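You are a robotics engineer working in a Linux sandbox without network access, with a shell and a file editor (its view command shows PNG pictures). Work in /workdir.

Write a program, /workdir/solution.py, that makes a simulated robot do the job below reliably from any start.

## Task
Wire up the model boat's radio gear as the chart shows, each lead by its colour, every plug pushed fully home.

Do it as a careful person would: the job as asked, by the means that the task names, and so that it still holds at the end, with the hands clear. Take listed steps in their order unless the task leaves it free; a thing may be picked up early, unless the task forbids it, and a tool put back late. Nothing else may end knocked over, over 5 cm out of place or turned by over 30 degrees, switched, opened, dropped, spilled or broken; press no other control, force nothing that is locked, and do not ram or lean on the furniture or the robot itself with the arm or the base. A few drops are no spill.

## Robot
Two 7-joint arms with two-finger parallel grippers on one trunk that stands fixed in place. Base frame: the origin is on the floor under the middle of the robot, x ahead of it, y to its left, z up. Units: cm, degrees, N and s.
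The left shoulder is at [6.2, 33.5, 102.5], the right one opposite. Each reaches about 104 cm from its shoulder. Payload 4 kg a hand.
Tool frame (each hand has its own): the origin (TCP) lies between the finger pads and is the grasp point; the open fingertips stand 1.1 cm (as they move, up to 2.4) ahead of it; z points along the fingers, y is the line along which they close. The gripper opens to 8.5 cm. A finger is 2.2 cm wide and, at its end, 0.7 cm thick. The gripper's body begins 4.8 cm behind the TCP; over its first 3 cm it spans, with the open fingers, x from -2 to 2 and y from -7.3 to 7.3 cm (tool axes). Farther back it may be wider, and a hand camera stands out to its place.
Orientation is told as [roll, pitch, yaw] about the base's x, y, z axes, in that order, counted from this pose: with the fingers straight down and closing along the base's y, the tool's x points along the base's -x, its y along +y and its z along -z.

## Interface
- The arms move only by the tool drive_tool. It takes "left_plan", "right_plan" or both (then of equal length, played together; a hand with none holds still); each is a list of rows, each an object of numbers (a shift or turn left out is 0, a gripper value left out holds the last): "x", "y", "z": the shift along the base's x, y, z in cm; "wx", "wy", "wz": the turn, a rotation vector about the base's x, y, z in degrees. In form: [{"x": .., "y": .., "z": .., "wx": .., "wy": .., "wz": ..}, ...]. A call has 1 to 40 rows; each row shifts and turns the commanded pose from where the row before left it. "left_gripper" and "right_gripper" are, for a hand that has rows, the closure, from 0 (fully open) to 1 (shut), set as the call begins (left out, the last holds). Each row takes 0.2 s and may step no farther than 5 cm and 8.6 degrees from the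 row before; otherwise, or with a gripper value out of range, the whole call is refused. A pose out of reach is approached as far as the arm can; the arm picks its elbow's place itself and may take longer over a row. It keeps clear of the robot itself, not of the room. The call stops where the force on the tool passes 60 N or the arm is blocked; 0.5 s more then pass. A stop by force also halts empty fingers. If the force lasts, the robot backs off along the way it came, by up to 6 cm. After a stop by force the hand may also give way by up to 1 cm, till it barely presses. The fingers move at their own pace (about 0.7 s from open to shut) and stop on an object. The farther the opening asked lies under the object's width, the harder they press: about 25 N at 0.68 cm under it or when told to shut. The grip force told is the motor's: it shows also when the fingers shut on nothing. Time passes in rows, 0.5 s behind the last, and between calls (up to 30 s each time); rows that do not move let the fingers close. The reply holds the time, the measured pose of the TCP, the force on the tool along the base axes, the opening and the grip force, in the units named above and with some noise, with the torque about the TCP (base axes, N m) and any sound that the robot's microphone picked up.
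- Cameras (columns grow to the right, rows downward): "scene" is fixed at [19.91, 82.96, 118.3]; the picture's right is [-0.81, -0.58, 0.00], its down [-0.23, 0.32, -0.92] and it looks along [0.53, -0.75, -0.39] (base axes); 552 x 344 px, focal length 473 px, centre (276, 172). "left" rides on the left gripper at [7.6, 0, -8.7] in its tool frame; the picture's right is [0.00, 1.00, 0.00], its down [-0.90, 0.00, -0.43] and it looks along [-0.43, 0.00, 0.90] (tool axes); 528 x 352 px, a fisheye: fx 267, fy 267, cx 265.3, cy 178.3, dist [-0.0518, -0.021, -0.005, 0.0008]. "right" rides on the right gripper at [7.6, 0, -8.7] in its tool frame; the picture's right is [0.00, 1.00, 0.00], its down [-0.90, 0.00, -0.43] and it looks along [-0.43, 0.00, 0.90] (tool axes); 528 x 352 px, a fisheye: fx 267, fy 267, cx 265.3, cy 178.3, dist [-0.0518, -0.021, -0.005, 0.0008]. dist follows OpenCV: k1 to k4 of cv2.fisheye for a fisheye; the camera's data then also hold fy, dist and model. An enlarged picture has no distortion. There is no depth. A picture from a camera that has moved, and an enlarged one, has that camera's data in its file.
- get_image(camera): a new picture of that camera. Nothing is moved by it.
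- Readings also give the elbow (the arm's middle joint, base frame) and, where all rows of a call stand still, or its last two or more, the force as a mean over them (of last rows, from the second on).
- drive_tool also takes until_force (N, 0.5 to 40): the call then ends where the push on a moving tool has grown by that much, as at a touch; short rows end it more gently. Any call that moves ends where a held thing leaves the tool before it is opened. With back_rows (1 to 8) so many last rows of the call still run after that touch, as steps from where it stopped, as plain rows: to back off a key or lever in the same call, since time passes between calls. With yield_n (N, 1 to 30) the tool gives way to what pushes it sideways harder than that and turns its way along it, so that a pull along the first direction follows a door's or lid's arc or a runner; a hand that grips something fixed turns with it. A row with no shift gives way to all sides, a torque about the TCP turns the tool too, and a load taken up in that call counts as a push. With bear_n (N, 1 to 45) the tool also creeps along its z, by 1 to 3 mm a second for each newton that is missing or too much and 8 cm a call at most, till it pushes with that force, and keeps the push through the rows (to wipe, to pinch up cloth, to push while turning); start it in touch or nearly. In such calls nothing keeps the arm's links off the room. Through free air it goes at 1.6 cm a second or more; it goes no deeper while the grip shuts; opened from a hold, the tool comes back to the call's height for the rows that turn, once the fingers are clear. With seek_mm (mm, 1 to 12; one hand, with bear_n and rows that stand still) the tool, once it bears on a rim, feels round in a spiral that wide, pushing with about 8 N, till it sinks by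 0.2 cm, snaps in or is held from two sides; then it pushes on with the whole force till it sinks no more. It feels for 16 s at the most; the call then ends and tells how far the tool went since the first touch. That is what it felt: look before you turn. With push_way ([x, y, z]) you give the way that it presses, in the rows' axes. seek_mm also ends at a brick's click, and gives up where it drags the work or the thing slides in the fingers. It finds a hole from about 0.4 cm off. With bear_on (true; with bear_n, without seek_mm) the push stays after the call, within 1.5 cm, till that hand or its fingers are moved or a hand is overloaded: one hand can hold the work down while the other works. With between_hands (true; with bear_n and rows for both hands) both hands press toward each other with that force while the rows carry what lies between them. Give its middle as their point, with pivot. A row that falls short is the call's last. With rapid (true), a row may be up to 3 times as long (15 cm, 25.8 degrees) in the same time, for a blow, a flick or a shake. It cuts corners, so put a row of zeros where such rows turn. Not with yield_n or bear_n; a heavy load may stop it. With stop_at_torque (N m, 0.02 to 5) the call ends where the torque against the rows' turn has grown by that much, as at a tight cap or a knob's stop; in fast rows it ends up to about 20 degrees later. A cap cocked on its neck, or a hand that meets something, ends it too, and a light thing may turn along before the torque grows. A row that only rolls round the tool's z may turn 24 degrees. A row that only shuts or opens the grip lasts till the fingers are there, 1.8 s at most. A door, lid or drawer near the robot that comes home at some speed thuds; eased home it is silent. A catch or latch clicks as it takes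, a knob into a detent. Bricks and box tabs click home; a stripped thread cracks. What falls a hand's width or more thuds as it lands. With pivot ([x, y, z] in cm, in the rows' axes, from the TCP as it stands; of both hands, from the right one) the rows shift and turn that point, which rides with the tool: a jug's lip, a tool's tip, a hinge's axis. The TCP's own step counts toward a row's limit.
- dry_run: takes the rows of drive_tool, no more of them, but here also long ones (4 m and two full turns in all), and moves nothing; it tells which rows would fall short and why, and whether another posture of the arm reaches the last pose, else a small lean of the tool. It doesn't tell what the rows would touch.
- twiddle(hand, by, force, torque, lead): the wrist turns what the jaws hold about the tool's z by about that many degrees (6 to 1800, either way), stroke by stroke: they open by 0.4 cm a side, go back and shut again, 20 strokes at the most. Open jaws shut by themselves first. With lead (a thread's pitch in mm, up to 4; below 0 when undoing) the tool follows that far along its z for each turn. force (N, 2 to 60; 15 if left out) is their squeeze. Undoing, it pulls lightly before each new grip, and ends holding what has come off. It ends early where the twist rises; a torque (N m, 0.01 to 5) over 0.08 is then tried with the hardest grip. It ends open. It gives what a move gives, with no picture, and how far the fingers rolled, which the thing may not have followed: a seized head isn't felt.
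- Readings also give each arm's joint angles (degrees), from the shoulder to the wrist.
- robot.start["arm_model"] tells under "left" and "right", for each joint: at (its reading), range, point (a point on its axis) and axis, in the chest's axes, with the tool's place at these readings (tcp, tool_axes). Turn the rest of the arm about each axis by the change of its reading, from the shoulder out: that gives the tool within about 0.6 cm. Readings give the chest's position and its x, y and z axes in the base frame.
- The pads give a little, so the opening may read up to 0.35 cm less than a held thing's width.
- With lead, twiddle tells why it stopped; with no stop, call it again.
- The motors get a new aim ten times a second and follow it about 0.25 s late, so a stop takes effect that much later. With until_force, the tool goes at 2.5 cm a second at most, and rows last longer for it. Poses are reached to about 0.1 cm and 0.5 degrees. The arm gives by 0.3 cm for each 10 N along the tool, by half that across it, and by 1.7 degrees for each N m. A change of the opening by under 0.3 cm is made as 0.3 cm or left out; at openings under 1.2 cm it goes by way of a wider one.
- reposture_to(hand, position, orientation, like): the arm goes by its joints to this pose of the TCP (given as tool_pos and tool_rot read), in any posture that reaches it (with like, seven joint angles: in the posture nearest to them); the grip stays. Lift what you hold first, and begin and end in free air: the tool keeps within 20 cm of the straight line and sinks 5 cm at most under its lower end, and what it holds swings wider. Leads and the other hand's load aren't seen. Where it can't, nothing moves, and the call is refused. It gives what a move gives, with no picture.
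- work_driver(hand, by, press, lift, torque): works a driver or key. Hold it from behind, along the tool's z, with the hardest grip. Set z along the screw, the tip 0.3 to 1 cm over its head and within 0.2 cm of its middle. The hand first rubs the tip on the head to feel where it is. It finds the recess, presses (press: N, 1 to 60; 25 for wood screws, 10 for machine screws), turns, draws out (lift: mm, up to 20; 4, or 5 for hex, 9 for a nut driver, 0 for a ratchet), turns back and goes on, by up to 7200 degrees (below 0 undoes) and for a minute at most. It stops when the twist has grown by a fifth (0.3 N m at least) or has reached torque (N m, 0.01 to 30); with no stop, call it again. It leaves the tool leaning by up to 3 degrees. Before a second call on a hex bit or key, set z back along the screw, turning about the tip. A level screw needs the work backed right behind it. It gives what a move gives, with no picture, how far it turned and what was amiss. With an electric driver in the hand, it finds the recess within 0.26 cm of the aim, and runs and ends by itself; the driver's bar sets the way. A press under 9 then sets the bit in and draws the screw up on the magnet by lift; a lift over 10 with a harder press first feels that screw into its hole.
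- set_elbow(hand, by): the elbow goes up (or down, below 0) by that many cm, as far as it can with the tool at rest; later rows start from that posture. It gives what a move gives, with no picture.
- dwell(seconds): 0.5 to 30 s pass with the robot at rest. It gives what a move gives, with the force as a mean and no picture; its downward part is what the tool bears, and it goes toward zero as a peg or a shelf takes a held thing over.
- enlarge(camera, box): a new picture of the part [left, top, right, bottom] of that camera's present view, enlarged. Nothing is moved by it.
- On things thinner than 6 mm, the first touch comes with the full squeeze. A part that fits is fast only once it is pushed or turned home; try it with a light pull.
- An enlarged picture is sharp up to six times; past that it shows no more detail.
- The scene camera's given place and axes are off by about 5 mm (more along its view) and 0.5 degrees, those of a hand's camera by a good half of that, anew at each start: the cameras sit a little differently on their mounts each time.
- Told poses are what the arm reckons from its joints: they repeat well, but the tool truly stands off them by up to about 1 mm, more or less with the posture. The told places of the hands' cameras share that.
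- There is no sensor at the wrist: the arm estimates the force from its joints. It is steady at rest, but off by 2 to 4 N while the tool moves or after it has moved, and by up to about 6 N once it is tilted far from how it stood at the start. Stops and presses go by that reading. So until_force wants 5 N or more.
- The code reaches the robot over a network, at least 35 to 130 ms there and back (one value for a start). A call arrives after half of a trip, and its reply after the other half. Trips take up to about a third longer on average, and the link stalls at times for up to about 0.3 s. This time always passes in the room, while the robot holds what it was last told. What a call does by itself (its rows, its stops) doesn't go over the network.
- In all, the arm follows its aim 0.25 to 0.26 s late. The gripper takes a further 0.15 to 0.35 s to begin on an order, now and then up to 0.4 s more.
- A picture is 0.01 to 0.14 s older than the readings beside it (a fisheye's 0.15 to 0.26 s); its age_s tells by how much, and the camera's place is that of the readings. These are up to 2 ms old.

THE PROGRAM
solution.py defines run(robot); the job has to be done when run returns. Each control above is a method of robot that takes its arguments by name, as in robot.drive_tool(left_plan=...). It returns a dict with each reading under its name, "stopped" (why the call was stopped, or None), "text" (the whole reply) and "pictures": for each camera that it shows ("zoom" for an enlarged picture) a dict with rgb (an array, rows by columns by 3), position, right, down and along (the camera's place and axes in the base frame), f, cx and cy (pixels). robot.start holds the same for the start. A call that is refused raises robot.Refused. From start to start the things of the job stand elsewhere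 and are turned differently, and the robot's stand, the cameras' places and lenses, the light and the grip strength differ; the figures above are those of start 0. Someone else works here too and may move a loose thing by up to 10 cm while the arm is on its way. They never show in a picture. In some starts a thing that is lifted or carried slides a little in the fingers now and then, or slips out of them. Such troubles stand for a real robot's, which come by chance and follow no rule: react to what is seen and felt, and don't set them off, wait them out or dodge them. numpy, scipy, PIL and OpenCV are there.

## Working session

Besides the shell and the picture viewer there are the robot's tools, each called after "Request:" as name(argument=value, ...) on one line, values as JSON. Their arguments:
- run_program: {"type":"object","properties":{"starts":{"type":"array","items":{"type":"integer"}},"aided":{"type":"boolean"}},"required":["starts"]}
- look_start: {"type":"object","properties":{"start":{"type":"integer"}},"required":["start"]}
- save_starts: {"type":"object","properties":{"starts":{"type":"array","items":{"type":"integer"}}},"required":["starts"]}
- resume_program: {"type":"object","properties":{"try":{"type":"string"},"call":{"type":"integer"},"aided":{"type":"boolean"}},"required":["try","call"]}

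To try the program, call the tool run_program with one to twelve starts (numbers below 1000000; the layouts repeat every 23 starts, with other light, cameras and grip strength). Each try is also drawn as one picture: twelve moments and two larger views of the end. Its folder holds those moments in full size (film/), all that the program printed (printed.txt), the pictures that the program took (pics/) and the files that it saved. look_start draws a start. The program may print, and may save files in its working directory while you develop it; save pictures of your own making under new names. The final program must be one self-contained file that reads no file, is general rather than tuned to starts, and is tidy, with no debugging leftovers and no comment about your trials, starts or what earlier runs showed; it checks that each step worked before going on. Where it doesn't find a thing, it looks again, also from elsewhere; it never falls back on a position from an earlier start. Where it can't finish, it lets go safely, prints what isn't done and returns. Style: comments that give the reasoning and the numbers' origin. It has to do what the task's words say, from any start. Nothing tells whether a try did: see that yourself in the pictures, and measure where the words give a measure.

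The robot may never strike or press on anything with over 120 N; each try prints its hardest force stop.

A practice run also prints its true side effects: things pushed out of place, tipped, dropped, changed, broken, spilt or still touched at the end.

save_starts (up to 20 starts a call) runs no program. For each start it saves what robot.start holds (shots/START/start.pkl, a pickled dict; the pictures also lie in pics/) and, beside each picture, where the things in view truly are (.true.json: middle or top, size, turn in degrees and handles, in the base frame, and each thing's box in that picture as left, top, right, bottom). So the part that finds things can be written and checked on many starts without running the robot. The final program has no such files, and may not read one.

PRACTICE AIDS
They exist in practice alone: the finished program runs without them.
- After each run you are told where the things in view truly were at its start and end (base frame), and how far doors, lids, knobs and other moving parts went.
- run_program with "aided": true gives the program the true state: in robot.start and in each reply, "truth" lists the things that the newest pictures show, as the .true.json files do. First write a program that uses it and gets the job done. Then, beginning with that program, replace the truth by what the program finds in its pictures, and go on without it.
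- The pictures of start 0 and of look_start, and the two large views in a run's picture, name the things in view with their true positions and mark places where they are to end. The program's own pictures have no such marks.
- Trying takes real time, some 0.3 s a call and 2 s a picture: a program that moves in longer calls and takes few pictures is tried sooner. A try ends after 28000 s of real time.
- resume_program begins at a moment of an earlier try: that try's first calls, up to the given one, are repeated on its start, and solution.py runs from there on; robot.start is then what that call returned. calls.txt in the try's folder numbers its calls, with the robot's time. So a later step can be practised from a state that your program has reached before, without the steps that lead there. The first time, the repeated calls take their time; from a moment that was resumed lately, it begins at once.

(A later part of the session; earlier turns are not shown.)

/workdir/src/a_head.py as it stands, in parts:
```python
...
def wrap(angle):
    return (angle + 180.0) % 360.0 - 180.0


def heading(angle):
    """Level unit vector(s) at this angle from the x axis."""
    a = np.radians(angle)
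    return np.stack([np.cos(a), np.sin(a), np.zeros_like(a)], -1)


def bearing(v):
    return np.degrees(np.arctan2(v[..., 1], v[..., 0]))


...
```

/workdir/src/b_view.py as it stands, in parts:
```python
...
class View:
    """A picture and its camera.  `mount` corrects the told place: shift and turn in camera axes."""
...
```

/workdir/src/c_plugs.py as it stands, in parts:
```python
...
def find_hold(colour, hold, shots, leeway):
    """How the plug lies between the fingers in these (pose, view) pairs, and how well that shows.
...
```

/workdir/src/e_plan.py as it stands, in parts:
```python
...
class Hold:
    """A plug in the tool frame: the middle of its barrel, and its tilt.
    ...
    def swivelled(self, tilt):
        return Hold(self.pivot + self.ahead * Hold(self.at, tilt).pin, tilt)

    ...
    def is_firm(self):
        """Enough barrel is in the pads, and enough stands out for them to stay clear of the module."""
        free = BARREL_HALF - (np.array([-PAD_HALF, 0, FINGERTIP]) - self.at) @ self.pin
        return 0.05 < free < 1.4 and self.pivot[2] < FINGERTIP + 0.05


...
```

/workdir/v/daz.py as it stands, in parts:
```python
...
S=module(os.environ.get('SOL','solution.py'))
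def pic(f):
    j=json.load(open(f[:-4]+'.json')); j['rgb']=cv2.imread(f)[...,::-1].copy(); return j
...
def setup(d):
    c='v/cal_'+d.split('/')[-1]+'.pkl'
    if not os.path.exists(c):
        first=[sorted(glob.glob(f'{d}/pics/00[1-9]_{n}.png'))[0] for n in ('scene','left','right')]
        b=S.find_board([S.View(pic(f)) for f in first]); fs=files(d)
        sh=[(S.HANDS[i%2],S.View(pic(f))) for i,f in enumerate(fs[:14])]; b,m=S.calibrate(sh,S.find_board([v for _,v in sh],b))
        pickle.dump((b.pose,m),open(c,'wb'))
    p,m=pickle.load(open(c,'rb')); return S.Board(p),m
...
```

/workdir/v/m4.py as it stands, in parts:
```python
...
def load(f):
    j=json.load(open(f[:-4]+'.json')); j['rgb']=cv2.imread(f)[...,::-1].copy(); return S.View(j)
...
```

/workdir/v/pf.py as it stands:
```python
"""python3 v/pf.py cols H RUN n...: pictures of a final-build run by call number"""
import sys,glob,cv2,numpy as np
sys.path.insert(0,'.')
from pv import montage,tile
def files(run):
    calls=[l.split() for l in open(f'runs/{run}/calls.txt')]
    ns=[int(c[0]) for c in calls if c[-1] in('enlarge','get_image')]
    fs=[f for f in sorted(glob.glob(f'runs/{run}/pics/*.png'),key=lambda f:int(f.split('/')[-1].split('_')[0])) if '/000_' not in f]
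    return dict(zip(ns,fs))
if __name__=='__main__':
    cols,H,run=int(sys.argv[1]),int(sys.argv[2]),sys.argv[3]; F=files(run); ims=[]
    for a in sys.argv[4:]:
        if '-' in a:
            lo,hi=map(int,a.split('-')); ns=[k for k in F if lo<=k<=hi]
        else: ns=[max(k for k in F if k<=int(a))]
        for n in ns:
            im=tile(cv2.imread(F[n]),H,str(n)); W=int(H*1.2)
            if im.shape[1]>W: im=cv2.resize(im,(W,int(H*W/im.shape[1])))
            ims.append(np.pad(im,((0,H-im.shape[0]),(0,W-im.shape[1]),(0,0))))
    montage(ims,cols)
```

View /workdir/v/a.png

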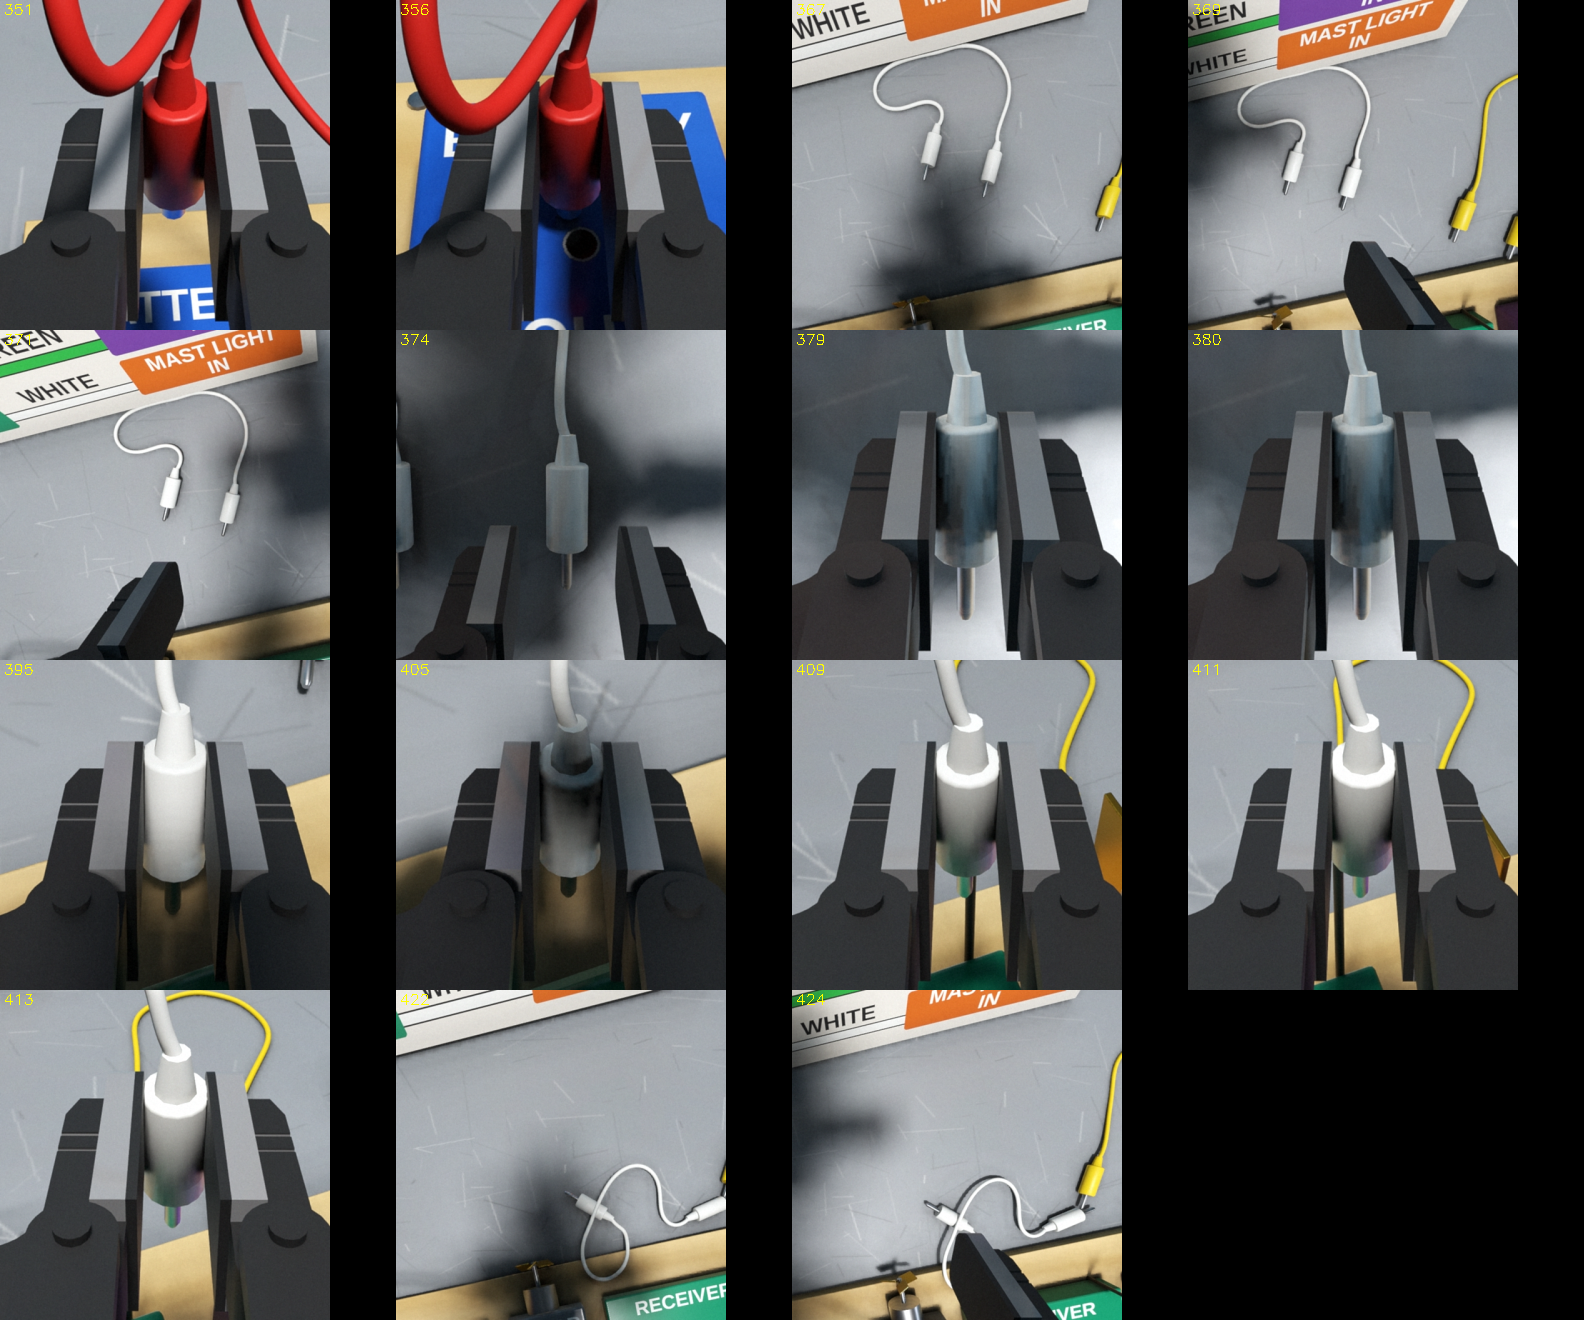

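```bash
cd /workdir && cat v/ends.py; cat src/c_plugs.py
```

```text
"""Last close-up of each socket of a run of the final build, with the measured lift."""
from daz import *
def last_views(d):
    b,m=setup(d); out={}
    for f in files(d)[-45:]:
        j=json.load(open(f[:-4]+'.json'))
        if j['f']<1200 or j['along'][2]>-0.0: continue
        p=pic(f)
        for s in S.SOCKETS:
            top=b.socket(s); hand='left' if top[1]>0 else 'right'
            v=S.View(p,m[hand]); px=v.project(top+S.UP)
            if 24<np.linalg.norm(top-v.at)<30 and np.linalg.norm(px-np.array(v.rgb.shape[1::-1])/2)<70:
                lift,score=S.find_seat(S.LEAD_OF[s],v,top)
                if s not in out or out[s][2]<0.38 or score>0.38: out[s]=(v,lift,score,top)
    return out
def crop(v,top,text,n=200):
    x,y=v.project(top+S.UP*1.2).astype(int); r=int(v.focal[0]*2.3/27)
    im=cv2.resize(np.ascontiguousarray(v.rgb[max(0,y-r):y+r,max(0,x-r):x+r,::-1]),(n,n))
    cv2.putText(im,text,(2,12),0,0.42,(0,0,0),3); cv2.putText(im,text,(2,12),0,0.42,(0,255,255),1); return im
if __name__=='__main__':
    run=sys.argv[1]; want=sys.argv[3].split(','); n=int(sys.argv[4]); cols=int(sys.argv[5]); ims=[]
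    ds=[f'runs/{run}_start{s}' for s in sys.argv[2].split(',')]
    res=list(map(last_views,ds))
    for d,o in zip(ds,res):
        us={h:np.median([0]+[x[1] for x in o.values() if (x[3][1]>0)==h and x[2]>.3]) for h in (True,False)}
        print(d[-8:],' '.join(f"{o[s][1]-us[bool(o[s][3][1]>0)]:+.2f}" if s in o else '  -  ' for s in S.SOCKETS))
        for s in S.SOCKETS:
            if S.LEAD_OF[s] in want: ims.append(crop(o[s][0],o[s][3],d[-3:]+' '+s,n) if s in o else np.zeros((n,n,3),np.uint8))
    ims+=[np.zeros((n,n,3),np.uint8)]*(-len(ims)%cols)
    cv2.imwrite('v/a.png',np.vstack([np.hstack(ims[i:i+cols]) for i in range(0,len(ims),cols)]))


# ---------------------------------------------------------------- finding plugs

class Plug:
    """A plug: the middle of its barrel, the bearing of its tail and how far the tail is raised."""

    def __init__(self, colour, pose, score=1.0):
        self.colour, self.score = colour, score
        self.pose = np.array(pose, float)
        self.at, self.yaw, self.pitch = self.pose[:3], self.pose[3], self.pose[4]
        self.pin = pin_way(self.pose)


def pin_way(poses):
    pitch = np.radians(poses[..., 4:])
    return -np.cos(pitch) * heading(poses[..., 3]) - np.sin(pitch) * UP


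def colour_map(view, colour):
    """A picture that is about 1 higher on a lead of this colour than beside it."""
    if colour not in view.maps:
        raw, overexposed = cv2.GaussianBlur(view.rgb.astype(np.float32), (0, 0), 0.7), view.table.mean() > BRIGHT_TABLE
        rgb = raw * np.clip(view.table.mean() / view.table, 0.85, 1.18).astype(np.float32)  # makes the table grey
        if colour == "white":  # white is told by being brighter than what is next to it, in light or shade
            burnt = overexposed * ramp(raw.min(2), 238, 252)  # brighter still than the picture can show
            view.maps[colour] = (np.log(rgb.min(2) + 10.0) / 0.3 + 0.7 * burnt).astype(np.float32)
        else:
            hue, saturation, value = cv2.split(cv2.cvtColor(rgb, cv2.COLOR_RGB2HSV))
            hue -= 5 * ramp(view.rgb[..., 0], 245, 254)  # where red is overexposed, green gains on it
            if overexposed:
                hue, saturation = restored(hue, saturation, ramp(raw.max(2), 220, 245), view.focal[0] / 35)
            view.maps[colour] = hue_share(hue, *HUES[colour]) * ramp(saturation, 0.25, 0.6) * ramp(value, 10, 25)
    return view.maps[colour]


def hue_share(hue, low, high):
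    """1 between these hues, and falling off within half the gap between red and orange."""
    return (1 - ramp(np.abs(wrap(hue - (low + high) / 2)) - (high - low) / 2, 0, 3.7)).astype(np.float32)


def restored(hue, saturation, burnt, reach):
    """Hue and saturation as they would be if the brightest channel were not burnt out.

    Burning makes all colours pale, blue turn cyan and orange turn yellow.  But the shaded flanks of an
    orange lead, a tenth of it or more within `reach` pixels, keep to the near side of the wood's hue.
    """
    saturation = saturation * (1 + 0.45 * burnt)
    warm, orange = (ramp(saturation, 0.25, 0.6) * hue_share(hue, HUES["orange"][0], high) for high in (HUES["yellow"][1], 36))
    flanked = cv2.GaussianBlur(orange, (0, 0), reach) > 0.1 * cv2.GaussianBlur(warm, (0, 0), reach)
    hue = np.where((burnt > 0.2) & (warm > 0) & flanked, np.mean(HUES["orange"]), hue)
    return np.where((burnt > 0.2) & (hue_share(hue, 180, HUES["blue"][1]) > 0), np.mean(HUES["blue"]), hue), saturation


def table_colour(view, board):
    """How this camera shows the bare table where it is lit."""
    grid = level_grid(board.to_base([20.0, board.to_board(view.at)[1], 0.0]), 9.0, 0.3)
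    rgb = view.sample(view.rgb, grid)[view.sees(grid)].astype(np.float32) + 1.0
    lit = rgb[rgb.sum(1) >= np.median(rgb.sum(1))]
    return np.median(lit / lit.mean(1, keepdims=True), axis=0) * np.median(lit.mean(1))


# A plug's outline.  Flanks: place along the axis, radius.  Rims: place, radius, and angles round
# the half of the rim that shows, without its middle, which the pin or the cord hides.
FLANKS = [(t, 0.64) for t in (-1.0, -0.5, 0.0, 0.5, 1.0)] + [(-1.7, 0.33), (-2.1, 0.28)]
RIMS = [(BARREL_HALF, 0.63, (30, 55, 125, 150)), (-BARREL_HALF, 0.6, (20, 40, 140, 160))]


def outline(poses, eye, flanks=FLANKS, rims=RIMS):
    """Points on the outline of plugs as seen from `eye`, and the outward direction at each."""
    middle, pin = poses[:, None, :3], pin_way(poses)[:, None]
    side = unit(np.cross(pin, middle - eye))
    along, radius = np.array(flanks).T[..., None]
    points = [middle + along * pin + sign * radius * side for sign in (-1, 1)]
    normals = [np.broadcast_to(sign * side, points[0].shape) for sign in (-1, 1)]
    for along, radius, angles in rims:
        end = middle + along * pin
        sight = unit(end - eye)
        squash = (sight * pin).sum(-1, keepdims=True)
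        outward = np.sign(along) * unit(pin - squash * sight)
        turn = np.radians(angles)[:, None]
        points.append(end + radius * (np.cos(turn) * side + np.abs(squash) * np.sin(turn) * outward))
        normals.append(unit(np.abs(squash) * np.cos(turn) * side + np.sin(turn) * outward))
    return np.concatenate(points, 1), np.concatenate(normals, 1)


def likeness(poses, colour, views, probes=(0.06, 0.14, 0.28)):
    """For each view and pose, how much of the outline has the colour inside and not outside."""
    scores = []
    for view in views:
        points, normals = outline(poses, view.at)
        image = colour_map(view, colour)
        steps = [view.sample(image, points - d * normals) - view.sample(image, points + d * normals) for d in probes]
        scores.append((np.clip(steps, -0.3, 1.0) * view.sees(points)).mean((0, 2)))
    return np.array(scores)


def climb(score, start, spread, rounds=9, count=160):
    """Maximise by drawing trials round the best ones so far (the cross-entropy method)."""
    chance = np.random.default_rng(0)
    best, shape = np.array(start, float), np.diag(np.square(spread)) + 1e-12 * np.eye(len(start))
    for _ in range(rounds):
        trials = best + chance.normal(size=(count, len(best))) @ np.linalg.cholesky(shape).T
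        top = trials[np.argsort(-score(trials))[:count // 8]]
        shape = 0.3 * shape + 0.7 * (top - best).T @ (top - best) / len(top)
        best = top.mean(0)
    return best


def fit_plug(plug, views, spread):
    """The pose near `plug` that suits the views best."""
    def score(poses):
        stray = ((poses - plug.pose) / np.maximum(spread, 1e-3)) ** 2
        return likeness(poses, plug.colour, views).mean(0) - 0.002 * stray.sum(1)

    pose = climb(score, plug.pose, spread)
    return Plug(plug.colour, pose, likeness(pose[None], plug.colour, views).mean())


def fullness(pose, colour, view):
    """Share of the barrel's inside that stands out from its surroundings; lettering has gaps."""
    image, pin = colour_map(view, colour), pin_way(pose)
    side = unit(np.cross(pin, pose[:3] - view.at))
    inside = pose[:3] + np.linspace(-1.2, 1.2, 17)[:, None, None] * pin + np.linspace(-0.4, 0.4, 7)[:, None] * side
    points, normals = outline(pose[None], view.at)
    inside, around = view.sample(image, inside), np.median(view.sample(image, points + 0.3 * normals))
    return np.mean(inside - around > 0.5 * max(np.percentile(inside, 75) - around, 0.3)) ** 2


def cord_sign(plug, views):
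    """How clearly a cord leaves the tail, 3.4 cm from the middle, where a pin would have ended."""
    fan = np.repeat(plug.pose[None, None], 5, 0).repeat(25, 1)
    fan[..., 3] += np.linspace(-30, 30, 25)
    fan[..., 4] += np.linspace(-8, 8, 5)[:, None]
    ridges = [v.sample(colour_map(v, plug.colour), plug.at - 3.4 * pin_way(fan)) for v in views]
    return np.mean([np.minimum(r.max(1) - np.median(r, axis=1), 1.0) for r in ridges])


def disc(radius):
    size = 2 * int(round(radius)) + 1
    return cv2.getStructuringElement(cv2.MORPH_ELLIPSE, (size, size))


def find_plugs(colour, views, board, spot, half):
    """All plugs of this colour within `half` of `spot` that two of the views agree on, the clearest first."""
    step, found = 0.12, []
    grid = level_grid(np.r_[spot[:2], board.table + BARREL_RADIUS], half + 3.0, step)
    for view in views:
        # Barrels are wider than cords and narrower than modules or the chart's fields.
        flat = view.sample(colour_map(view, colour), grid)
        blobs = cv2.morphologyEx(flat, cv2.MORPH_OPEN, disc(0.4 / step)) - cv2.morphologyEx(flat, cv2.MORPH_OPEN, disc(1.0 / step))
        blobs = cv2.GaussianBlur(np.minimum(blobs, 1.0) * view.sees(grid), (0, 0), 0.6 / step)
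        peaks = (blobs == cv2.dilate(blobs, disc(1.2 / step))) & (blobs > 0.25) & board.open_to_plugs(grid)
        for peak in grid[peaks][np.argsort(-blobs[peaks])][:10]:
            seeing = [v for v in views if v.sees(peak, 8)]
            if len(seeing) < 2 or any(np.linalg.norm(view.slide(p.at, peak[2]) - peak) < 1.3 for p in found):
                continue
            # One view gives the line of sight; the others tell how high on it the plug is.
            places = np.array([view.slide(peak, board.table + h) for h in np.arange(BARREL_RADIUS, 9.0, 0.55)])
            poses = np.array([[*at, yaw, pitch] for at in places[board.clearance(places) > 0.2]
                              for yaw in range(0, 360, 15) for pitch in (0, 35, 70)])
            if not len(poses):
                continue
            rough = likeness(poses, colour, seeing, (0.35,)).mean(0)
            if rough.max() < PLUG_SEEN:
                continue
            ends = [fit_plug(Plug(colour, pose), seeing, [0.3, 0.3, 0.4, 10, 12])
                    for pose in (poses[rough.argmax()], poses[rough.argmax()] * [1, 1, 1, 1, -1] + [0, 0, 0, 180, 0])]
            for end in ends:  # a plug is as sure as its second best view
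                scores = likeness(end.pose[None], colour, seeing)[:, 0] * [fullness(end.pose, colour, v) for v in seeing]
                end.score = np.sort(scores)[-2] * (0.6 + 0.4 * cord_sign(end, seeing)) * (end.pitch > -45)
            plug = max(ends, key=lambda p: p.score)
            if (plug.score > PLUG_SEEN and plug.at[2] > board.table and board.open_to_plugs(plug.at)
                    and board.clearance(plug.at) > 0.3 and all(np.linalg.norm(plug.at - p.at) > 1.1 for p in found)):
                found.append(plug)
    return sorted(found, key=lambda p: -p.score)


TRACE_STEP = 0.6


def streak_map(view, colour, spot):
    """Like colour_map, from 0 to 1, but only for what is under 2 cm wide at the distance of `spot`."""
    width = int(2.0 * view.focal[0] / ((spot - view.at) @ view.axes[:, 2])) | 1
    streaks = cv2.morphologyEx(colour_map(view, colour), cv2.MORPH_TOPHAT, np.ones((width, width), np.uint8))
    return ramp(streaks, 0.4, 1.2) if colour == "white" else streaks


def cord_points(colour, views, spot, half, heights):
    """Places (x, y) round `spot` where all views show this lead at one of these heights."""
    streaks = [cv2.dilate(streak_map(v, colour, spot), disc(2)) for v in views]
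    points = [np.full((1, 2), 1e3)]
    for height in heights:
        grid = level_grid(np.r_[spot[:2], height], half, 0.15)
        seen = np.array([v.sees(grid) for v in views])
        shown = np.array([v.sample(s, grid) > 0.5 for v, s in zip(views, streaks)])
        points.append(grid[(shown | ~seen).all(0) & (2 * seen.sum(0) > len(views))][:, :2])
    return np.concatenate(points)


def trace_cord(plug, views, board, length):
    """Points along the cord from a plug's tail on, as far as it shows within this length (a beam search)."""
    step, bends = TRACE_STEP, np.random.default_rng(0).normal(size=(60, 3)) * 0.25
    streaks = [cv2.GaussianBlur(streak_map(v, plug.colour, plug.at), (0, 0), 1.5) for v in views]
    paths, ways = (plug.at - RELIEF_END * plug.pin)[None, None], -plug.pin[None]
    totals, shown = np.zeros(1), np.ones((1, 1))
    for _ in range(int(length / step)):
        next_ways = unit(ways[:, None] + bends)
        ends = paths[:, -1:] + step * next_ways
        seen = np.mean([v.sample(s, ends) * v.sees(ends) for v, s in zip(views, streaks)], axis=0)
        buried = (ends[..., 2] < board.table - 0.1) | (board.clearance(ends) < -0.2)
        gains = totals[:, None] + seen - 0.8 * ((next_ways - ways[:, None]) ** 2).sum(-1) - buried
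        i, j = np.unravel_index(np.argsort(-gains.ravel())[:80], gains.shape)
        paths, shown = np.concatenate([paths[i], ends[i, j, None]], 1), np.c_[shown[i], seen[i, j]]
        ways, totals = next_ways[i, j], gains[i, j]
    lost = np.flatnonzero(np.convolve(shown[0], np.ones(3) / 3, "valid") < 0.4)
    return paths[0, :lost[0] + 1] if len(lost) else paths[0]


def believable(plug, views, board):
    """A plug that does not show clearly has to lie on something and have a cord.

    White lettering on the modules and the chart, and the light along the board's edge, can pass for a white plug.
    """
    lying = 0.35 < plug.at[2] - board.floor(plug.at) < 1.8 and -15 < plug.pitch < 45
    if plug.colour != "white":
        sure, likely = plug.score > PLUG_SURE, plug.score > PLUG_LIKELY and lying
    else:
        behind = board.to_board(plug.at)[0] - BOARD_BACK
        sure, likely = plug.score > 0.8 and lying and behind > 0, plug.score > 0.6 and lying and 2 < behind < 19
    return sure or (likely and len(trace_cord(plug, views, board, 6.0)) > 7)


def edge_map(view, blur):
    """The direction of edges as (cos, sin) of twice its angle, about 1 long on any clear edge, faint or strong."""
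    if blur not in view.maps:
        log = np.log(cv2.GaussianBlur(view.rgb.astype(np.float32), (0, 0), 1.2) + 15.0)
        dx, dy = (cv2.Sobel(log, cv2.CV_32F, *order, scale=0.125) for order in ((1, 0), (0, 1)))
        power = (dx ** 2 + dy ** 2).sum(2)
        doubled = np.dstack([(dx ** 2 - dy ** 2).sum(2), 2 * (dx * dy).sum(2)])
        scale = (power + cv2.dilate(power, disc(3))) / 2 + 0.015 ** 2  # the last is the pictures' grain
        view.maps[blur] = cv2.GaussianBlur(doubled / scale[..., None], (0, 0), blur)
    return view.maps[blur]


def edge_share(poses, colour, view, blur):
    """Like likeness, for one close view.

    The glossy barrel and the pin mirror what is round them, so here any edge that runs the right way
    counts, also those inside the outline (at angles below 0).
    """
    shoulder, tip = PIN_RIMS[colour in POWER_LEADS]
    flanks = [(-2.2, 0.26), (-1.85, 0.31), shoulder]
    rims = [(BARREL_HALF, 0.63, (25, 40, 55, 70, 110, 125, 140, 155)), (-1.33, 0.61, (20, 35, 50, 130, 145, 160)),
            (*shoulder, (30, 50, 130, 150)), (*tip, (60, 80, 100, 120))]
    inner = [(-1.24, 0.63, (-30, -50, -70, -90, -110, -130, -150)),
             (-1.33, 0.38, (-50, -90, -130)), (-RELIEF_END, 0.24, (-50, -90, -130))]
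    points, normals = outline(poses, view.at, flanks, rims + inner)
    x, y = np.moveaxis(unit(view.project(points + 0.01 * normals) - view.project(points)), -1, 0)
    along = (view.sample(edge_map(view, blur), points) * np.dstack([x * x - y * y, 2 * x * y])).sum(-1)
    return 1.2 * along.mean(1) + 0.2 * likeness(poses, colour, [view], (0.06,))[0]


def find_hold(colour, hold, shots, leeway):
    """How the plug lies between the fingers in these (pose, view) pairs, and how well that shows.

    One camera cannot tell how far along its line of sight the plug is; that is taken from `hold`.
    The plug may have turned by `leeway` degrees since, and have slid by 0.04 cm for each of them.
    """
    def in_tool(x):
        """x: slide along the plug, place across the jaws, depth, tilt (about the pads' middle)."""
        tilt = np.radians(x[:, 3:])
        pin = np.c_[-np.cos(tilt), 0 * tilt, np.sin(tilt)]
        return hold.pivot * [1, 0, 1] + (hold.ahead + x[:, :1]) * pin + np.c_[0 * tilt, x[:, 1:3]]

    def shown(x, blur):
        return np.mean([edge_share(np.c_[at + in_tool(x) @ tool_axes(yaw, lean).T, np.full(len(x), yaw), lean + x[:, 3]],
                                   colour, view, blur) for (at, yaw, lean), view in shots], axis=0)

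    def score(x, blur=1.5):
        return shown(x, blur) - 0.004 * (((x - [0, 0, 0, hold.tilt]) / [0.6, 0.2, 0.05, 12]) ** 2).sum(1)

    trials = lattice(0.04 * np.arange(-leeway, leeway + 1, 2), np.arange(-0.24, 0.25, 0.08), 0.0,
                     hold.tilt + np.arange(-leeway, leeway + 1, 3))
    x = climb(score, trials[score(trials, 2.5).argmax()], [0.08, 0.04, 0.03, 3.0])
    at = in_tool(x[None])[0]
    return Hold(at - (at - CAMERA_AT) * x[2] / (at - CAMERA_AT)[2], x[3]), shown(x[None], 1.5)[0]


def overlaid(colour, hold, pose, view):
    """Does another coloured lead's cord run across the held barrel?  One that does covers a tenth of it or more."""
    barrel = hold.at + np.linspace(-1.3, 1.1, 25)[:, None, None] * hold.pin + np.linspace(-0.5, 0.5, 11)[:, None] * [0, 1, 0]
    barrel = pose[0] + barrel @ tool_axes(*pose[1:]).T
    return any(np.mean(view.sample(colour_map(view, other), barrel) > 0.5) > 0.07 for other in HUES if other != colour)


def find_seat(colour, view, top):
    """How far a plug stands over the socket's rim at `top`, from a low view, and how well it shows."""
    across = bearing(top - view.at) + 90
    lift, aside, slant = lattice(np.arange(-0.3, 0.8, 0.03), np.arange(-0.24, 0.25, 0.03), np.arange(-4.0, 4.1, 2.0)).T
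    poses = np.c_[top + np.outer(lift, UP) + np.outer(aside, heading(across)), np.full(len(lift), across), 90 + slant]
    poses[:, :3] -= BARREL_HALF * pin_way(poses)
    scores = edge_share(poses, colour, view, 1.5)
    return lift[scores.argmax()], scores.max()
```

```bash
cd /workdir && cat src/d_arms.py; sed -n 1,140p src/a_head.py
```

```text
# ---------------------------------------------------------------- moving

class Arms:
    """The robot's controls, with the latest readings.

    A pose is (TCP, yaw, lean), see tool_axes.  Yaw is not wrapped: it counts from the posture
    in which the last joint is in the middle of its range, so a move never winds it past its end.
    """

    def __init__(self, robot):
        self.robot = robot
        self.reading = dict(robot.start)
        self.mounts = dict.fromkeys(HANDS, np.zeros(6))
        self.tables = dict.fromkeys(HANDS, USUAL_TABLE)
        self.heard = set()
        # The cameras' told places stand off the tools' by a fixed 1 to 2 mm; all is reckoned in the cameras' terms.
        self.offsets = {h: np.zeros(3) for h in HANDS}
        self.offsets = {h: robot.start["pictures"][h]["position"] - self.tcp(h) - self.axes(h) @ CAMERA_AT for h in HANDS}
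        self.shoulder, self.yaw = {}, {}
        chest, chest_axes = np.array(self.reading["chest position"]), np.array(self.reading["chest axes"])
        for hand in HANDS:
            self.shoulder[hand] = chest + np.array(robot.start["arm_model"][hand]["point"][1]) @ chest_axes
            self.count_yaw(hand)
        self.first = {h: (View(robot.start["pictures"][h]), self.tcp(h), self.axes(h)) for h in HANDS}

    def count_yaw(self, hand):
        """With the fingers down the last joint's axis is upright: its angle tells which way the hand has turned."""
        self.yaw[hand] = self.outward(hand, self.tcp(hand)) - SIDE[hand] * self.joints(hand)[6]
        self.yaw[hand] = self.pose(hand)[1]

    def call(self, control, **arguments):
        try:
            reply = getattr(self.robot, control)(**arguments)
        except self.robot.Refused as refusal:
            raise Setback(f"{control} was refused: {refusal}")
        self.reading.update(reply)
        for line in reply["text"].splitlines():  # a plug snaps as it latches, and pops as it comes loose
            self.heard |= {sound for sound in ("snap", "pop") if line.startswith("heard:") and sound in line}
        for hand in HANDS:
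            self.yaw[hand] = self.pose(hand)[1]
        trace(control, arguments, reply)  #DBG
        return reply

    def tcp(self, hand):
        return self.reading[hand + "_tool_pos"] + self.offsets[hand]

    def axes(self, hand):
        turn = Rotation.from_euler("xyz", self.reading[hand + "_tool_rot"], degrees=True)
        return turn.as_matrix() @ np.diag([-1.0, 1.0, -1.0])

    def gap(self, hand):
        return self.reading[hand + "_finger_gap"]

    def force(self, hand):
        return np.array(self.reading[hand + "_force"], float)

    def joints(self, hand):
        return self.reading[hand + "_joint angles"]

    def pose(self, hand):
        axes = self.axes(hand)
        yaw = self.yaw[hand] + wrap(bearing(axes[:, 1]) + 90 - self.yaw[hand])
        return self.tcp(hand), yaw, np.degrees(np.arctan2(axes[:, 2] @ heading(yaw), -axes[2, 2]))

    def outward(self, hand, point):
        """The bearing of a point from the shoulder."""
        return bearing(point - self.shoulder[hand])

    def stretch(self, hand, pose):
        """How far the wrist is from the shoulder in this pose."""
        return np.linalg.norm(pose[0] - WRIST_TO_TCP * tool_axes(*pose[1:])[:, 2] - self.shoulder[hand])

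    def within_reach(self, hand, tips, axes):
        """These tool axes, tipped about the fingertips toward the shoulder if the arm is too short."""
        way, length = tips - self.shoulder[hand], WRIST_TO_TCP + FINGERTIP
        far = np.linalg.norm(way)
        widest = np.arccos(np.clip((far ** 2 + length ** 2 - ARM_LENGTH ** 2) / (2 * far * length), -1, 1))
        excess = np.arccos(axes[:, 2] @ way / far) - widest
        return axes if excess <= 0 else Rotation.from_rotvec(excess * unit(np.cross(axes[:, 2], way))).as_matrix() @ axes

    def unfolded(self, hand, tips, yaw, lean, side):
        """This yaw, turned to that side of the arm as far as it takes to keep the elbow off its end."""
        for _ in range(40):
            if np.linalg.norm(tips - (WRIST_TO_TCP + FINGERTIP) * tool_axes(yaw, lean)[:, 2] - self.shoulder[hand]) < ARM_FOLDED:
                yaw += side
        return yaw

    def rows(self, hand, poses, step):
        """Rows through these poses, on which the fingertips go along straight lines."""
        rows = []
        last, at, axes = self.pose(hand), self.tcp(hand), self.axes(hand)
        side = 1 if poses[-1][1] + last[1] > 2 * self.outward(hand, at) else -1
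        for pose in poses:
            ends = [np.r_[fingertips(p), p[1:]] for p in (last, pose)]
            span = ends[1] - ends[0]
            count = int(max(1, np.ceil(np.linalg.norm(span[:3]) / step), np.ceil(np.linalg.norm(span[3:]) / 7.0)))
            for k in range(1, count + 1):
                now = ends[0] + span * k / count
                next_axes = self.within_reach(hand, now[:3], tool_axes(self.unfolded(hand, now[:3], *now[3:], side), now[4]))
                next_at = now[:3] - FINGERTIP * next_axes[:, 2]
                row = np.r_[next_at - at, Rotation.from_matrix(next_axes @ axes.T).as_rotvec(degrees=True)]
                parts = int(np.linalg.norm(row[3:]) / 8.5) + 1  # a row may turn by 8.6 degrees at most
                rows += [row / parts] * parts
                at, axes = next_at, next_axes
            last = pose
        return rows

    def move(self, paths, gap=None, step=3.0, **options):
        """Drive the hands along their paths ({hand: poses}); returns why it stopped, or None.

        Two still rows at the end let the hand come to rest, since a picture is up to 0.26 s old.
        Twenty rows turn by less than half a turn, so the yaw's count is kept from call to call.
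        """
        plans = {hand: self.rows(hand, poses, step) for hand, poses in paths.items()}
        length = max(map(len, plans.values())) + 2
        for first in range(0, length, 20):
            arguments = {hand + "_plan": plan((rows + [()] * length)[first:min(first + 20, length)])
                         for hand, rows in plans.items()}
            if gap is not None:
                arguments.update({hand + "_gripper": closure(gap) for hand in plans})
            stopped = self.call("drive_tool", **arguments, **options)["stopped"]
            if stopped:
                return stopped
        return None

    def is_at(self, hand, pose):
        return np.linalg.norm(self.tcp(hand) + FINGERTIP * self.axes(hand)[:, 2] - fingertips(pose)) < 1.0

    def go(self, hand, *poses, **options):
        """Move one hand through free air, and see that it arrived."""
        stopped = self.move({hand: poses}, **options)
        if stopped or not self.is_at(hand, poses[-1]):
            raise Setback(f"the {hand} hand did not get there ({stopped or 'out of reach'})")

    def step(self, hand, rows, **options):
        """Plain rows.  They go on from the pose last commanded, which under a load is not the one measured."""
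        return self.call("drive_tool", **{hand + "_plan": plan(rows)}, **options)["stopped"]

    def grip(self, hand, gap):
        self.step(hand, [()], **{hand + "_gripper": closure(gap)})

    def reposture(self, hand, pose):
        """Go by the joints to this pose in free air, with the elbow up and neither shoulder nor wrist flipped."""
        turn = Rotation.from_matrix(tool_axes(*pose[1:]) @ np.diag([-1.0, 1.0, -1.0]))
        with suppress(Setback):  # a refusal moves nothing, and the posture may still do
            self.call("reposture_to", hand=hand, position=list(pose[0] - self.offsets[hand]),
                      orientation=list(turn.as_euler("xyz", degrees=True)),
                      like=[0, 30, 0, 80, 0, 70, float(np.clip(-SIDE[hand] * pose[1], -150, 150))])
            self.count_yaw(hand)

    def settle_posture(self, hand):
        """From a flipped posture the swing to the sockets would run a joint into its end."""
        joints = self.joints(hand)
        if joints[1] < 0 or abs(joints[2]) > 110 or abs(joints[4]) > 100 or joints[5] < 0:
            self.reposture(hand, self.pose(hand))

    def picture(self, hand, box=None):
        reply = self.call("get_image", camera=hand) if box is None else self.call("enlarge", camera=hand, box=box)
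        view = View(reply["pictures"][hand if box is None else "zoom"], self.mounts[hand])
        view.table = self.tables[hand]
        self.offsets[hand] += 0.3 * (view.told_at - self.tcp(hand) - self.axes(hand) @ CAMERA_AT)  # averages out the rounding
        return view

    def picture_of(self, hand, spot, half):
        """An enlarged picture that shows about `half` to each side of `spot`."""
        view, at, axes = self.first[hand]
        spot = at + axes @ ((spot - self.tcp(hand)) @ self.axes(hand))  # as if the hand were still there
        size = min(view.focal[0] * np.arctan(half / np.linalg.norm(spot - view.at)), 170)
        middle = np.clip(view.project(spot), size + 1, np.array(view.rgb.shape[1::-1]) - size - 1)
        return self.picture(hand, [int(v) for v in (*(middle - size), *(middle + size))])


def plan(rows):
    return [dict(zip(("x", "y", "z", "wx", "wy", "wz"), map(float, row))) for row in rows]


def looking_at(target, distance, yaw, lean, sight=ABOVE_FINGERS):
    """The pose from which a hand's camera has `target` on this line of sight."""
    return target - tool_axes(yaw, lean) @ (CAMERA_AT + distance * sight), yaw, lean


def fingertips(pose):
    return pose[0] + FINGERTIP * tool_axes(*pose[1:])[:, 2]


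def raised(pose, by):
    return pose[0] + by * UP, pose[1], pose[2]


def drawn_back(pose, by):
    return pose[0] - by * tool_axes(*pose[1:])[:, 2], pose[1], pose[2]
"""Wire the model boat's radio gear: six leads, twelve plugs, twelve upright sockets.

The plugs lie flat and the sockets face up.  A hand therefore takes a plug from
above, with its camera on the cord's side, and swings forward by a right angle: the
pin then points down and the camera sees pin and socket between the fingers.

For each plug: find it in three views, grasp it, turn it in the pads against a module's
back if the arm could not take it at a good tilt, touch the pin down beside the socket to
measure both in one picture, and push till it snaps.  At the end every plug is looked at.

Units: cm, degrees, N.  Places are in the base frame unless said otherwise.  Choices are
made by costs, weighed by judgement: 5 is about one extra step, 30 a likely failure.
"""
from collections import Counter, namedtuple
from contextlib import contextmanager, suppress
from itertools import product

import cv2
import numpy as np
from scipy.optimize import least_squares
from scipy.spatial import cKDTree
from scipy.spatial.transform import Rotation

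# ---------------------------------------------------------------- the gear

# The wiring chart, row by row.
CHART = {
    "red": ("BATTERY OUT", "FUSE IN"),
    "orange": ("FUSE OUT", "CONTROLLER POWER"),
    "blue": ("CONTROLLER MOTOR", "MOTOR IN"),
    "yellow": ("RECEIVER SPEED", "CONTROLLER SIGNAL"),
    "green": ("RECEIVER RUDDER", "SERVO IN"),
    "white": ("RECEIVER LIGHT", "MAST LIGHT IN"),
}
POWER_LEADS = ("red", "orange", "blue")  # thick, short pins; the others have thin, long ones

# Hues of the coloured leads, from and to, in degrees.  The board's wood (40) lies between orange and yellow.
HUES = {"red": (-8, 10), "orange": (17, 33), "yellow": (44, 72), "green": (112, 144), "blue": (205, 237)}
# How a camera shows the lit table: as a rule; when the leads on it begin to burn out; when a white one is lost against it.
USUAL_TABLE, BRIGHT_TABLE, BURNT_TABLE = np.full(3, 150.0), 195.0, 240.0
# A plug, measured in close pictures: a barrel, with a strain relief behind it and a pin before it.
BARREL_RADIUS, BARREL_HALF, RELIEF_END = 0.65, 1.3, 2.3
PIN_LENGTH = {True: 1.0, False: 1.4}  # power, signal
# Where the pin's taper begins and ends: distance from the barrel's middle, radius.
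PIN_RIMS = {True: ((2.14, 0.27), (2.27, 0.2)), False: ((2.57, 0.16), (2.77, 0.05))}
# Share of a plug's outline that has to show: where one is expected, with a cord on it, by itself.
PLUG_SEEN, PLUG_LIKELY, PLUG_SURE = 0.3, 0.42, 0.75
CROSSED = 0.2  # with more than this share of cord under the fingertips, it may be caught with the plug
SLACK_REACH = 20.0  # this far from its plugged-in mate a plug is neither pulled nor pushed by the stiff cord
# Plugging in one end swings the other sideways and rolls it toward the board.  Unless it lies this far behind
# the sockets and this far from that socket, it ends against the board's edge, where no finger fits.
CLEAR_BEHIND, CLEAR_REACH = 14.3, 17.8
HANG_HEIGHT, HANG_OUT = 32.0, 6.0  # held this high by one plug, a lead hangs free; its other plug this far out
LOOP_REACH, LOOP_HEIGHT = 11.0, 14.0  # a wired lead's loop hangs out this far at most, and can be drawn up this high
# The force reading is off by up to 4 N in motion: a touch has to be more, a bump in free air much more.
TOUCH, BUMP = 7.0, 14.0
PUSH = 21.0  # a plug snaps home at less; the barrel slides in a weak grip at about 29 N
# How deep a pin goes under the push, by the arm's readings, which are good to 0.06: not past its taper, and home.
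ON_RIM, HOME_DEPTH = 0.22, {True: 1.05, False: 1.5}
HOLD_SEEN, HOLD_CLEAR = 0.38, 0.5  # scores of a plug in the fingers: the least, and one with no cord across its pin
SEAT_SEEN, SEAT_CLEAR = 0.3, 0.38  # the same for a plug in its socket, whose pin does not show
PROUD = 0.13  # a plug that seems to stand this much too high is not home; the measure is good to about 0.09

# Before giving up: rounds over all leads, attempts at a lead in each, seconds in all.
LAPS, ATTEMPTS, PATIENCE = 8, 8, 6000.0

# The board's own frame has its origin on the table under MOTOR IN, y along the row of
# sockets toward the battery and x toward the back.  Its measures are triangulated from
# close pictures.  Sockets: y, height of the rim.
SOCKETS = {
    "BATTERY OUT": (34.35, 4.3), "FUSE IN": (26.9, 3.9), "FUSE OUT": (22.5, 3.9),
    "CONTROLLER POWER": (16.2, 3.9), "CONTROLLER MOTOR": (11.8, 3.9),
    "CONTROLLER SIGNAL": (7.4, 3.9), "MOTOR IN": (0.0, 4.3), "RECEIVER SPEED": (-7.5, 3.65),
    "RECEIVER RUDDER": (-11.9, 3.65), "RECEIVER LIGHT": (-16.3, 3.65),
    "SERVO IN": (-23.6, 4.25), "MAST LIGHT IN": (-32.1, 3.9),
}
LEAD_OF = {socket: colour for colour, pair in CHART.items() for socket in pair}
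HOLE_RADIUS = {s: 0.325 if LEAD_OF[s] in POWER_LEADS else 0.235 for s in SOCKETS}  # to the bright ring
# Modules: middle y, half width, height, hue (None for the black and the grey one).
MODULES = [(34.35, 3.2, 4.2, 221), (24.7, 4.3, 3.8, 2), (11.8, 6.5, 3.8, None), (0.0, 3.2, 4.2, None),
           (-11.9, 6.5, 3.55, 150), (-23.6, 3.2, 4.15, 275), (-32.1, 3.2, 3.8, 22)]
MODULE_X, BOARD_BACK = (-2.8, 4.2), 7.8
# All that stands on the table here, as boxes: x from, to, y from, to, height.
FIXTURES = [(*MODULE_X, y - half, y + half, top) for y, half, top, _ in MODULES] + [
    (-3.3, BOARD_BACK, -36.6, 38.8, 1.1),  # the board itself
    (3.6, 8.4, -1.8, 1.8, 5.0),       # motor and propeller
    (4.2, 5.0, -17.7, -16.9, 10.0),   # aerial
    (3.6, 7.6, -24.4, -22.8, 5.4),    # rudder
    (4.5, 6.1, -32.9, -31.3, 8.6)]    # mast lamp
CHART_FOOT, CHART_HALF, CHART_SLOPE = 29.3, 22.0, 1.73  # it leans back by 30 degrees
RING_HEIGHT = 0.1  # of a socket over its module

# ---------------------------------------------------------------- the hand

HANDS = ("left", "right")
SIDE = {"left": 1, "right": -1}
UP = np.array([0.0, 0.0, 1.0])
CAMERA_AT = np.array([7.63, 0.0, -8.67])  # tool frame, from the pictures' data
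# Lines of sight: to the middle of the picture's part above the fingers, and between their open tips.
ABOVE_FINGERS, BETWEEN_FINGERS = np.array([-0.22, 0.0, 0.975]), np.array([-0.64, 0.0, 0.768])
# Parts of a hand's picture: all above the fingers, a plug just ahead of them, a plug in them.
WIDE_BOX, CLOSE_BOX, HAND_BOX = [145, 0, 385, 240], [185, 110, 345, 270], [205, 175, 325, 295]
FINGERTIP, PAD_HALF = 2.4, 1.1  # the nearly shut fingers' end ahead of the TCP, and half their width
WRIST_TO_TCP = 31.0  # from the arm model
ARM_LENGTH = 72.8    # shoulder to wrist is 73.5 when stretched; keep a little bend
ARM_FOLDED = 25.2    # shoulder to wrist with the elbow at its end
YAW_RANGE = 168.0    # about the arm's bearing; the last joint ends at 175
WIDEST_REACH = 55.0  # across from its shoulder, at which a hand can still come square at a socket
APPROACH_GAP = 2.5
DEEPEST = 0.8        # the fingertips go no farther than this past a plug's axis
CARRY_HEIGHT = 13.3  # over the table: the pin clears the aerial
GIVE = 0.047         # cm for each N by which the arm gives at the fingertips
# Tilts of the fingers toward the pin.  Under 6 degrees the hand would meet the table's edge when it is at
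# a socket; over 33 the barrel hides the hole from the camera.  Most plugs lie too far off for such a
# tilt.  Down to -16 the pads still cover the barrel, which can then be swivelled in them.
LEAST_TILT, GOOD_TILT, BEST_TILT, MOST_TILT = -16.0, 6.0, 15.0, 33.0
# What it costs to take a plug at each tilt: nothing, a swivel, or laying it down nearer and starting over.
TILT_COST = {14: 0, 10: 0.5, 18: 1, 22: 3, 4: 5, 0: 5, -4: 5.5, -8: 6, -12: 7, -15: 8,
             -20: 18, -24: 19, -28: 20, -32: 22, 28: 9}
UPRIGHT = 88.5       # a plug's pitch over its socket: a push tips the hand by the rest


def unit(v):
    return v / np.linalg.norm(v, axis=-1, keepdims=True)


def wrap(angle):
    return (angle + 180.0) % 360.0 - 180.0


def heading(angle):
    """Level unit vector(s) at this angle from the x axis."""
    a = np.radians(angle)
    return np.stack([np.cos(a), np.sin(a), np.zeros_like(a)], -1)


def bearing(v):
    return np.degrees(np.arctan2(v[..., 1], v[..., 0]))
```

```bash
cd /workdir && cat v/daz.py | head -40; cat > v/h122.py <<'EOF'
from daz import *
import pf
d='runs/039_start122'; b,m=setup(d); F=pf.files('039_start122')
def pose_of(v):
    # tool axes from the told camera axes
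    cam=np.array([[0,-0.90,-0.43],[1,0,0],[0,-0.43,0.90]]); 
    return cam
def shot(n,hand):
    p=pic(F[n]); v=S.View(p,m[hand])
    return p,v
# tool pose from a reference: start pictures
import pickle
for n in (380,395,405,409,411,413):
    p,v=shot(n,'left'); print(n,np.round(p['position'],2),np.round(p['along'],3),np.round(p['right'],3),p['f'],p['cx'],p['cy'])
EOF
python3 v/h122.py
```

```text
"""Offline: survey + first looks of saved runs, with the pictures brightened to a table level."""
import sys,cv2,glob,numpy as np,json,pickle,os,importlib.util
from multiprocessing import Pool
cv2.setNumThreads(1)
def module(path):
    sp=importlib.util.spec_from_file_location('S',path); m=importlib.util.module_from_spec(sp); sp.loader.exec_module(m); return m
S=module(os.environ.get('SOL','solution.py'))
def pic(f):
    j=json.load(open(f[:-4]+'.json')); j['rgb']=cv2.imread(f)[...,::-1].copy(); return j
def files(d): return sorted(glob.glob(d+'/pics/*zoom.png'),key=lambda f:int(f.split('/')[-1].split('_')[0]))
def setup(d):
    c='v/cal_'+d.split('/')[-1]+'.pkl'
    if not os.path.exists(c):
        first=[sorted(glob.glob(f'{d}/pics/00[1-9]_{n}.png'))[0] for n in ('scene','left','right')]
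        b=S.find_board([S.View(pic(f)) for f in first]); fs=files(d)
        sh=[(S.HANDS[i%2],S.View(pic(f))) for i,f in enumerate(fs[:14])]; b,m=S.calibrate(sh,S.find_board([v for _,v in sh],b))
        pickle.dump((b.pose,m),open(c,'wb'))
    p,m=pickle.load(open(c,'rb')); return S.Board(p),m
def level(view,board):
    grid=S.level_grid(board.to_base([20.0,board.to_board(view.at)[1],0.0]),9.0,0.3)
    rgb=view.sample(view.rgb,grid)[view.sees(grid)].astype(float)
    return np.median(rgb[rgb.sum(1)>=np.median(rgb.sum(1))].mean(1))
def brighten(p,g):
    p=dict(p); p['rgb']=np.clip(p['rgb']*g,0,255).astype(np.uint8); return p
def triples(d):
    """(files) of consecutive high views"""
    fs=files(d)[16:]; out=[]; cur=[]
    for f in fs:
        j=json.load(open(f[:-4]+'.json'))
        if j['position'][2]>103 and j['along'][2]<-0.93: cur.append(f)
        else: cur=[]
        if len(cur)==3: out.append(cur); cur=[]
    return out
380 [83.69 -0.76 89.72] [-0.16   0.084 -0.984] [-0.457 -0.89  -0.002] 1060.9 265.3 13.4
395 [ 6.304e+01 -4.000e-02  9.148e+01] [ 0.511 -0.161 -0.844] [-0.305 -0.952 -0.003] 1060.9 265.3 13.4
405 [66.04 -0.36 92.4 ] [ 0.332 -0.104 -0.938] [-0.304 -0.953 -0.002] 1060.9 265.3 13.4
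409 [54.38 -2.12 97.52] [ 0.749 -0.267 -0.606] [-0.338 -0.941 -0.003] 1060.9 265.3 13.4
411 [54.05 -2.87 98.59] [ 0.749 -0.267 -0.606] [-0.338 -0.941 -0.003] 1060.9 265.3 13.4
413 [53.79 -3.67 99.55] [ 0.749 -0.267 -0.607] [-0.338 -0.941 -0.003] 1060.9 265.3 13.4
```

```bash
cd /workdir && cat > v/h122.py <<'EOF'
from daz import *
import pf
from scipy.spatial.transform import Rotation
j=json.load(open('start0/pics/000_right.json')); C=np.diag([-1.,1,-1])@np.array([j['right'],j['down'],j['along']]).T
def pose_of(p):
    R=np.array([p['right'],p['down'],p['along']]).T@np.linalg.inv(C)
    yaw=S.wrap(S.bearing(R[:,1])+90)
    return np.array(p['position'])-R@S.CAMERA_AT,yaw,np.degrees(np.arctan2(R[:,2]@S.heading(yaw),-R[2,2]))
if __name__=='__main__':
    d='runs/039_start122'; b,m=setup(d); F=pf.files('039_start122')
    def shot(n,hand='left'):
        p=pic(F[n]); return pose_of(p),S.View(p,m[hand])
    h=S.Hold([-0.45,0,1.7],-14)
    for n in (380,395,405):
        print(shot(n)[0])
        if n>380: h=h.swivelled(min(10,h.tilt+22))
        h,s=S.find_hold('white',h,[shot(n)],30); print(n,h.at.round(2),round(h.tilt,1),round(h.ahead,2),h.pivot.round(2),round(s,2),h.is_firm())
    for ns in ([409],[411],[413],[409,411],[409,411,413]):
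        g,s=S.find_hold('white',h,[shot(n) for n in ns],30); print(ns,g.at.round(2),round(g.tilt,1),round(g.ahead,2),g.pivot.round(2),round(s,2),g.is_firm())
    print(shot(409)[0])
EOF
python3 v/h122.py
```

```text
(array([79.13623159,  1.59045851, 79.37068018]), np.float64(-27.14977413342143), np.float64(15.005560873622565))
380 [-0.3   0.04  1.72] -17.1 0.32 [0.   0.04 1.81] 0.5 True
(array([66.16888755, -1.01624886, 80.40601659]), np.float64(-17.761391927765544), np.float64(57.83570477509767))
395 [-0.16  0.04  1.81] 1.4 0.16 [0.   0.04 1.81] 0.66 True
(array([66.89117984, -0.61211396, 80.88504059]), np.float64(-17.650976749997028), np.float64(45.75545302538411))
405 [-0.19  0.04  1.85] 11.6 0.19 [0.   0.04 1.81] 0.57 True
[409] [-0.2   0.06  1.86] 11.2 0.21 [0.   0.06 1.82] 0.53 True
[411] [-0.19  0.04  1.85] 11.3 0.19 [0.   0.04 1.81] 0.6 True
[413] [-0.21  0.05  1.86] 11.1 0.21 [0.   0.05 1.82] 0.59 True
[409, 411] [-0.21  0.05  1.86] 11.2 0.21 [0.   0.05 1.82] 0.56 True
[409, 411, 413] [-0.21  0.05  1.86] 11.1 0.21 [0.   0.05 1.82] 0.57 True
(array([60.8899034 , -4.43134501, 88.26466923]), np.float64(-19.75814235683012), np.float64(78.08566690700061))
```

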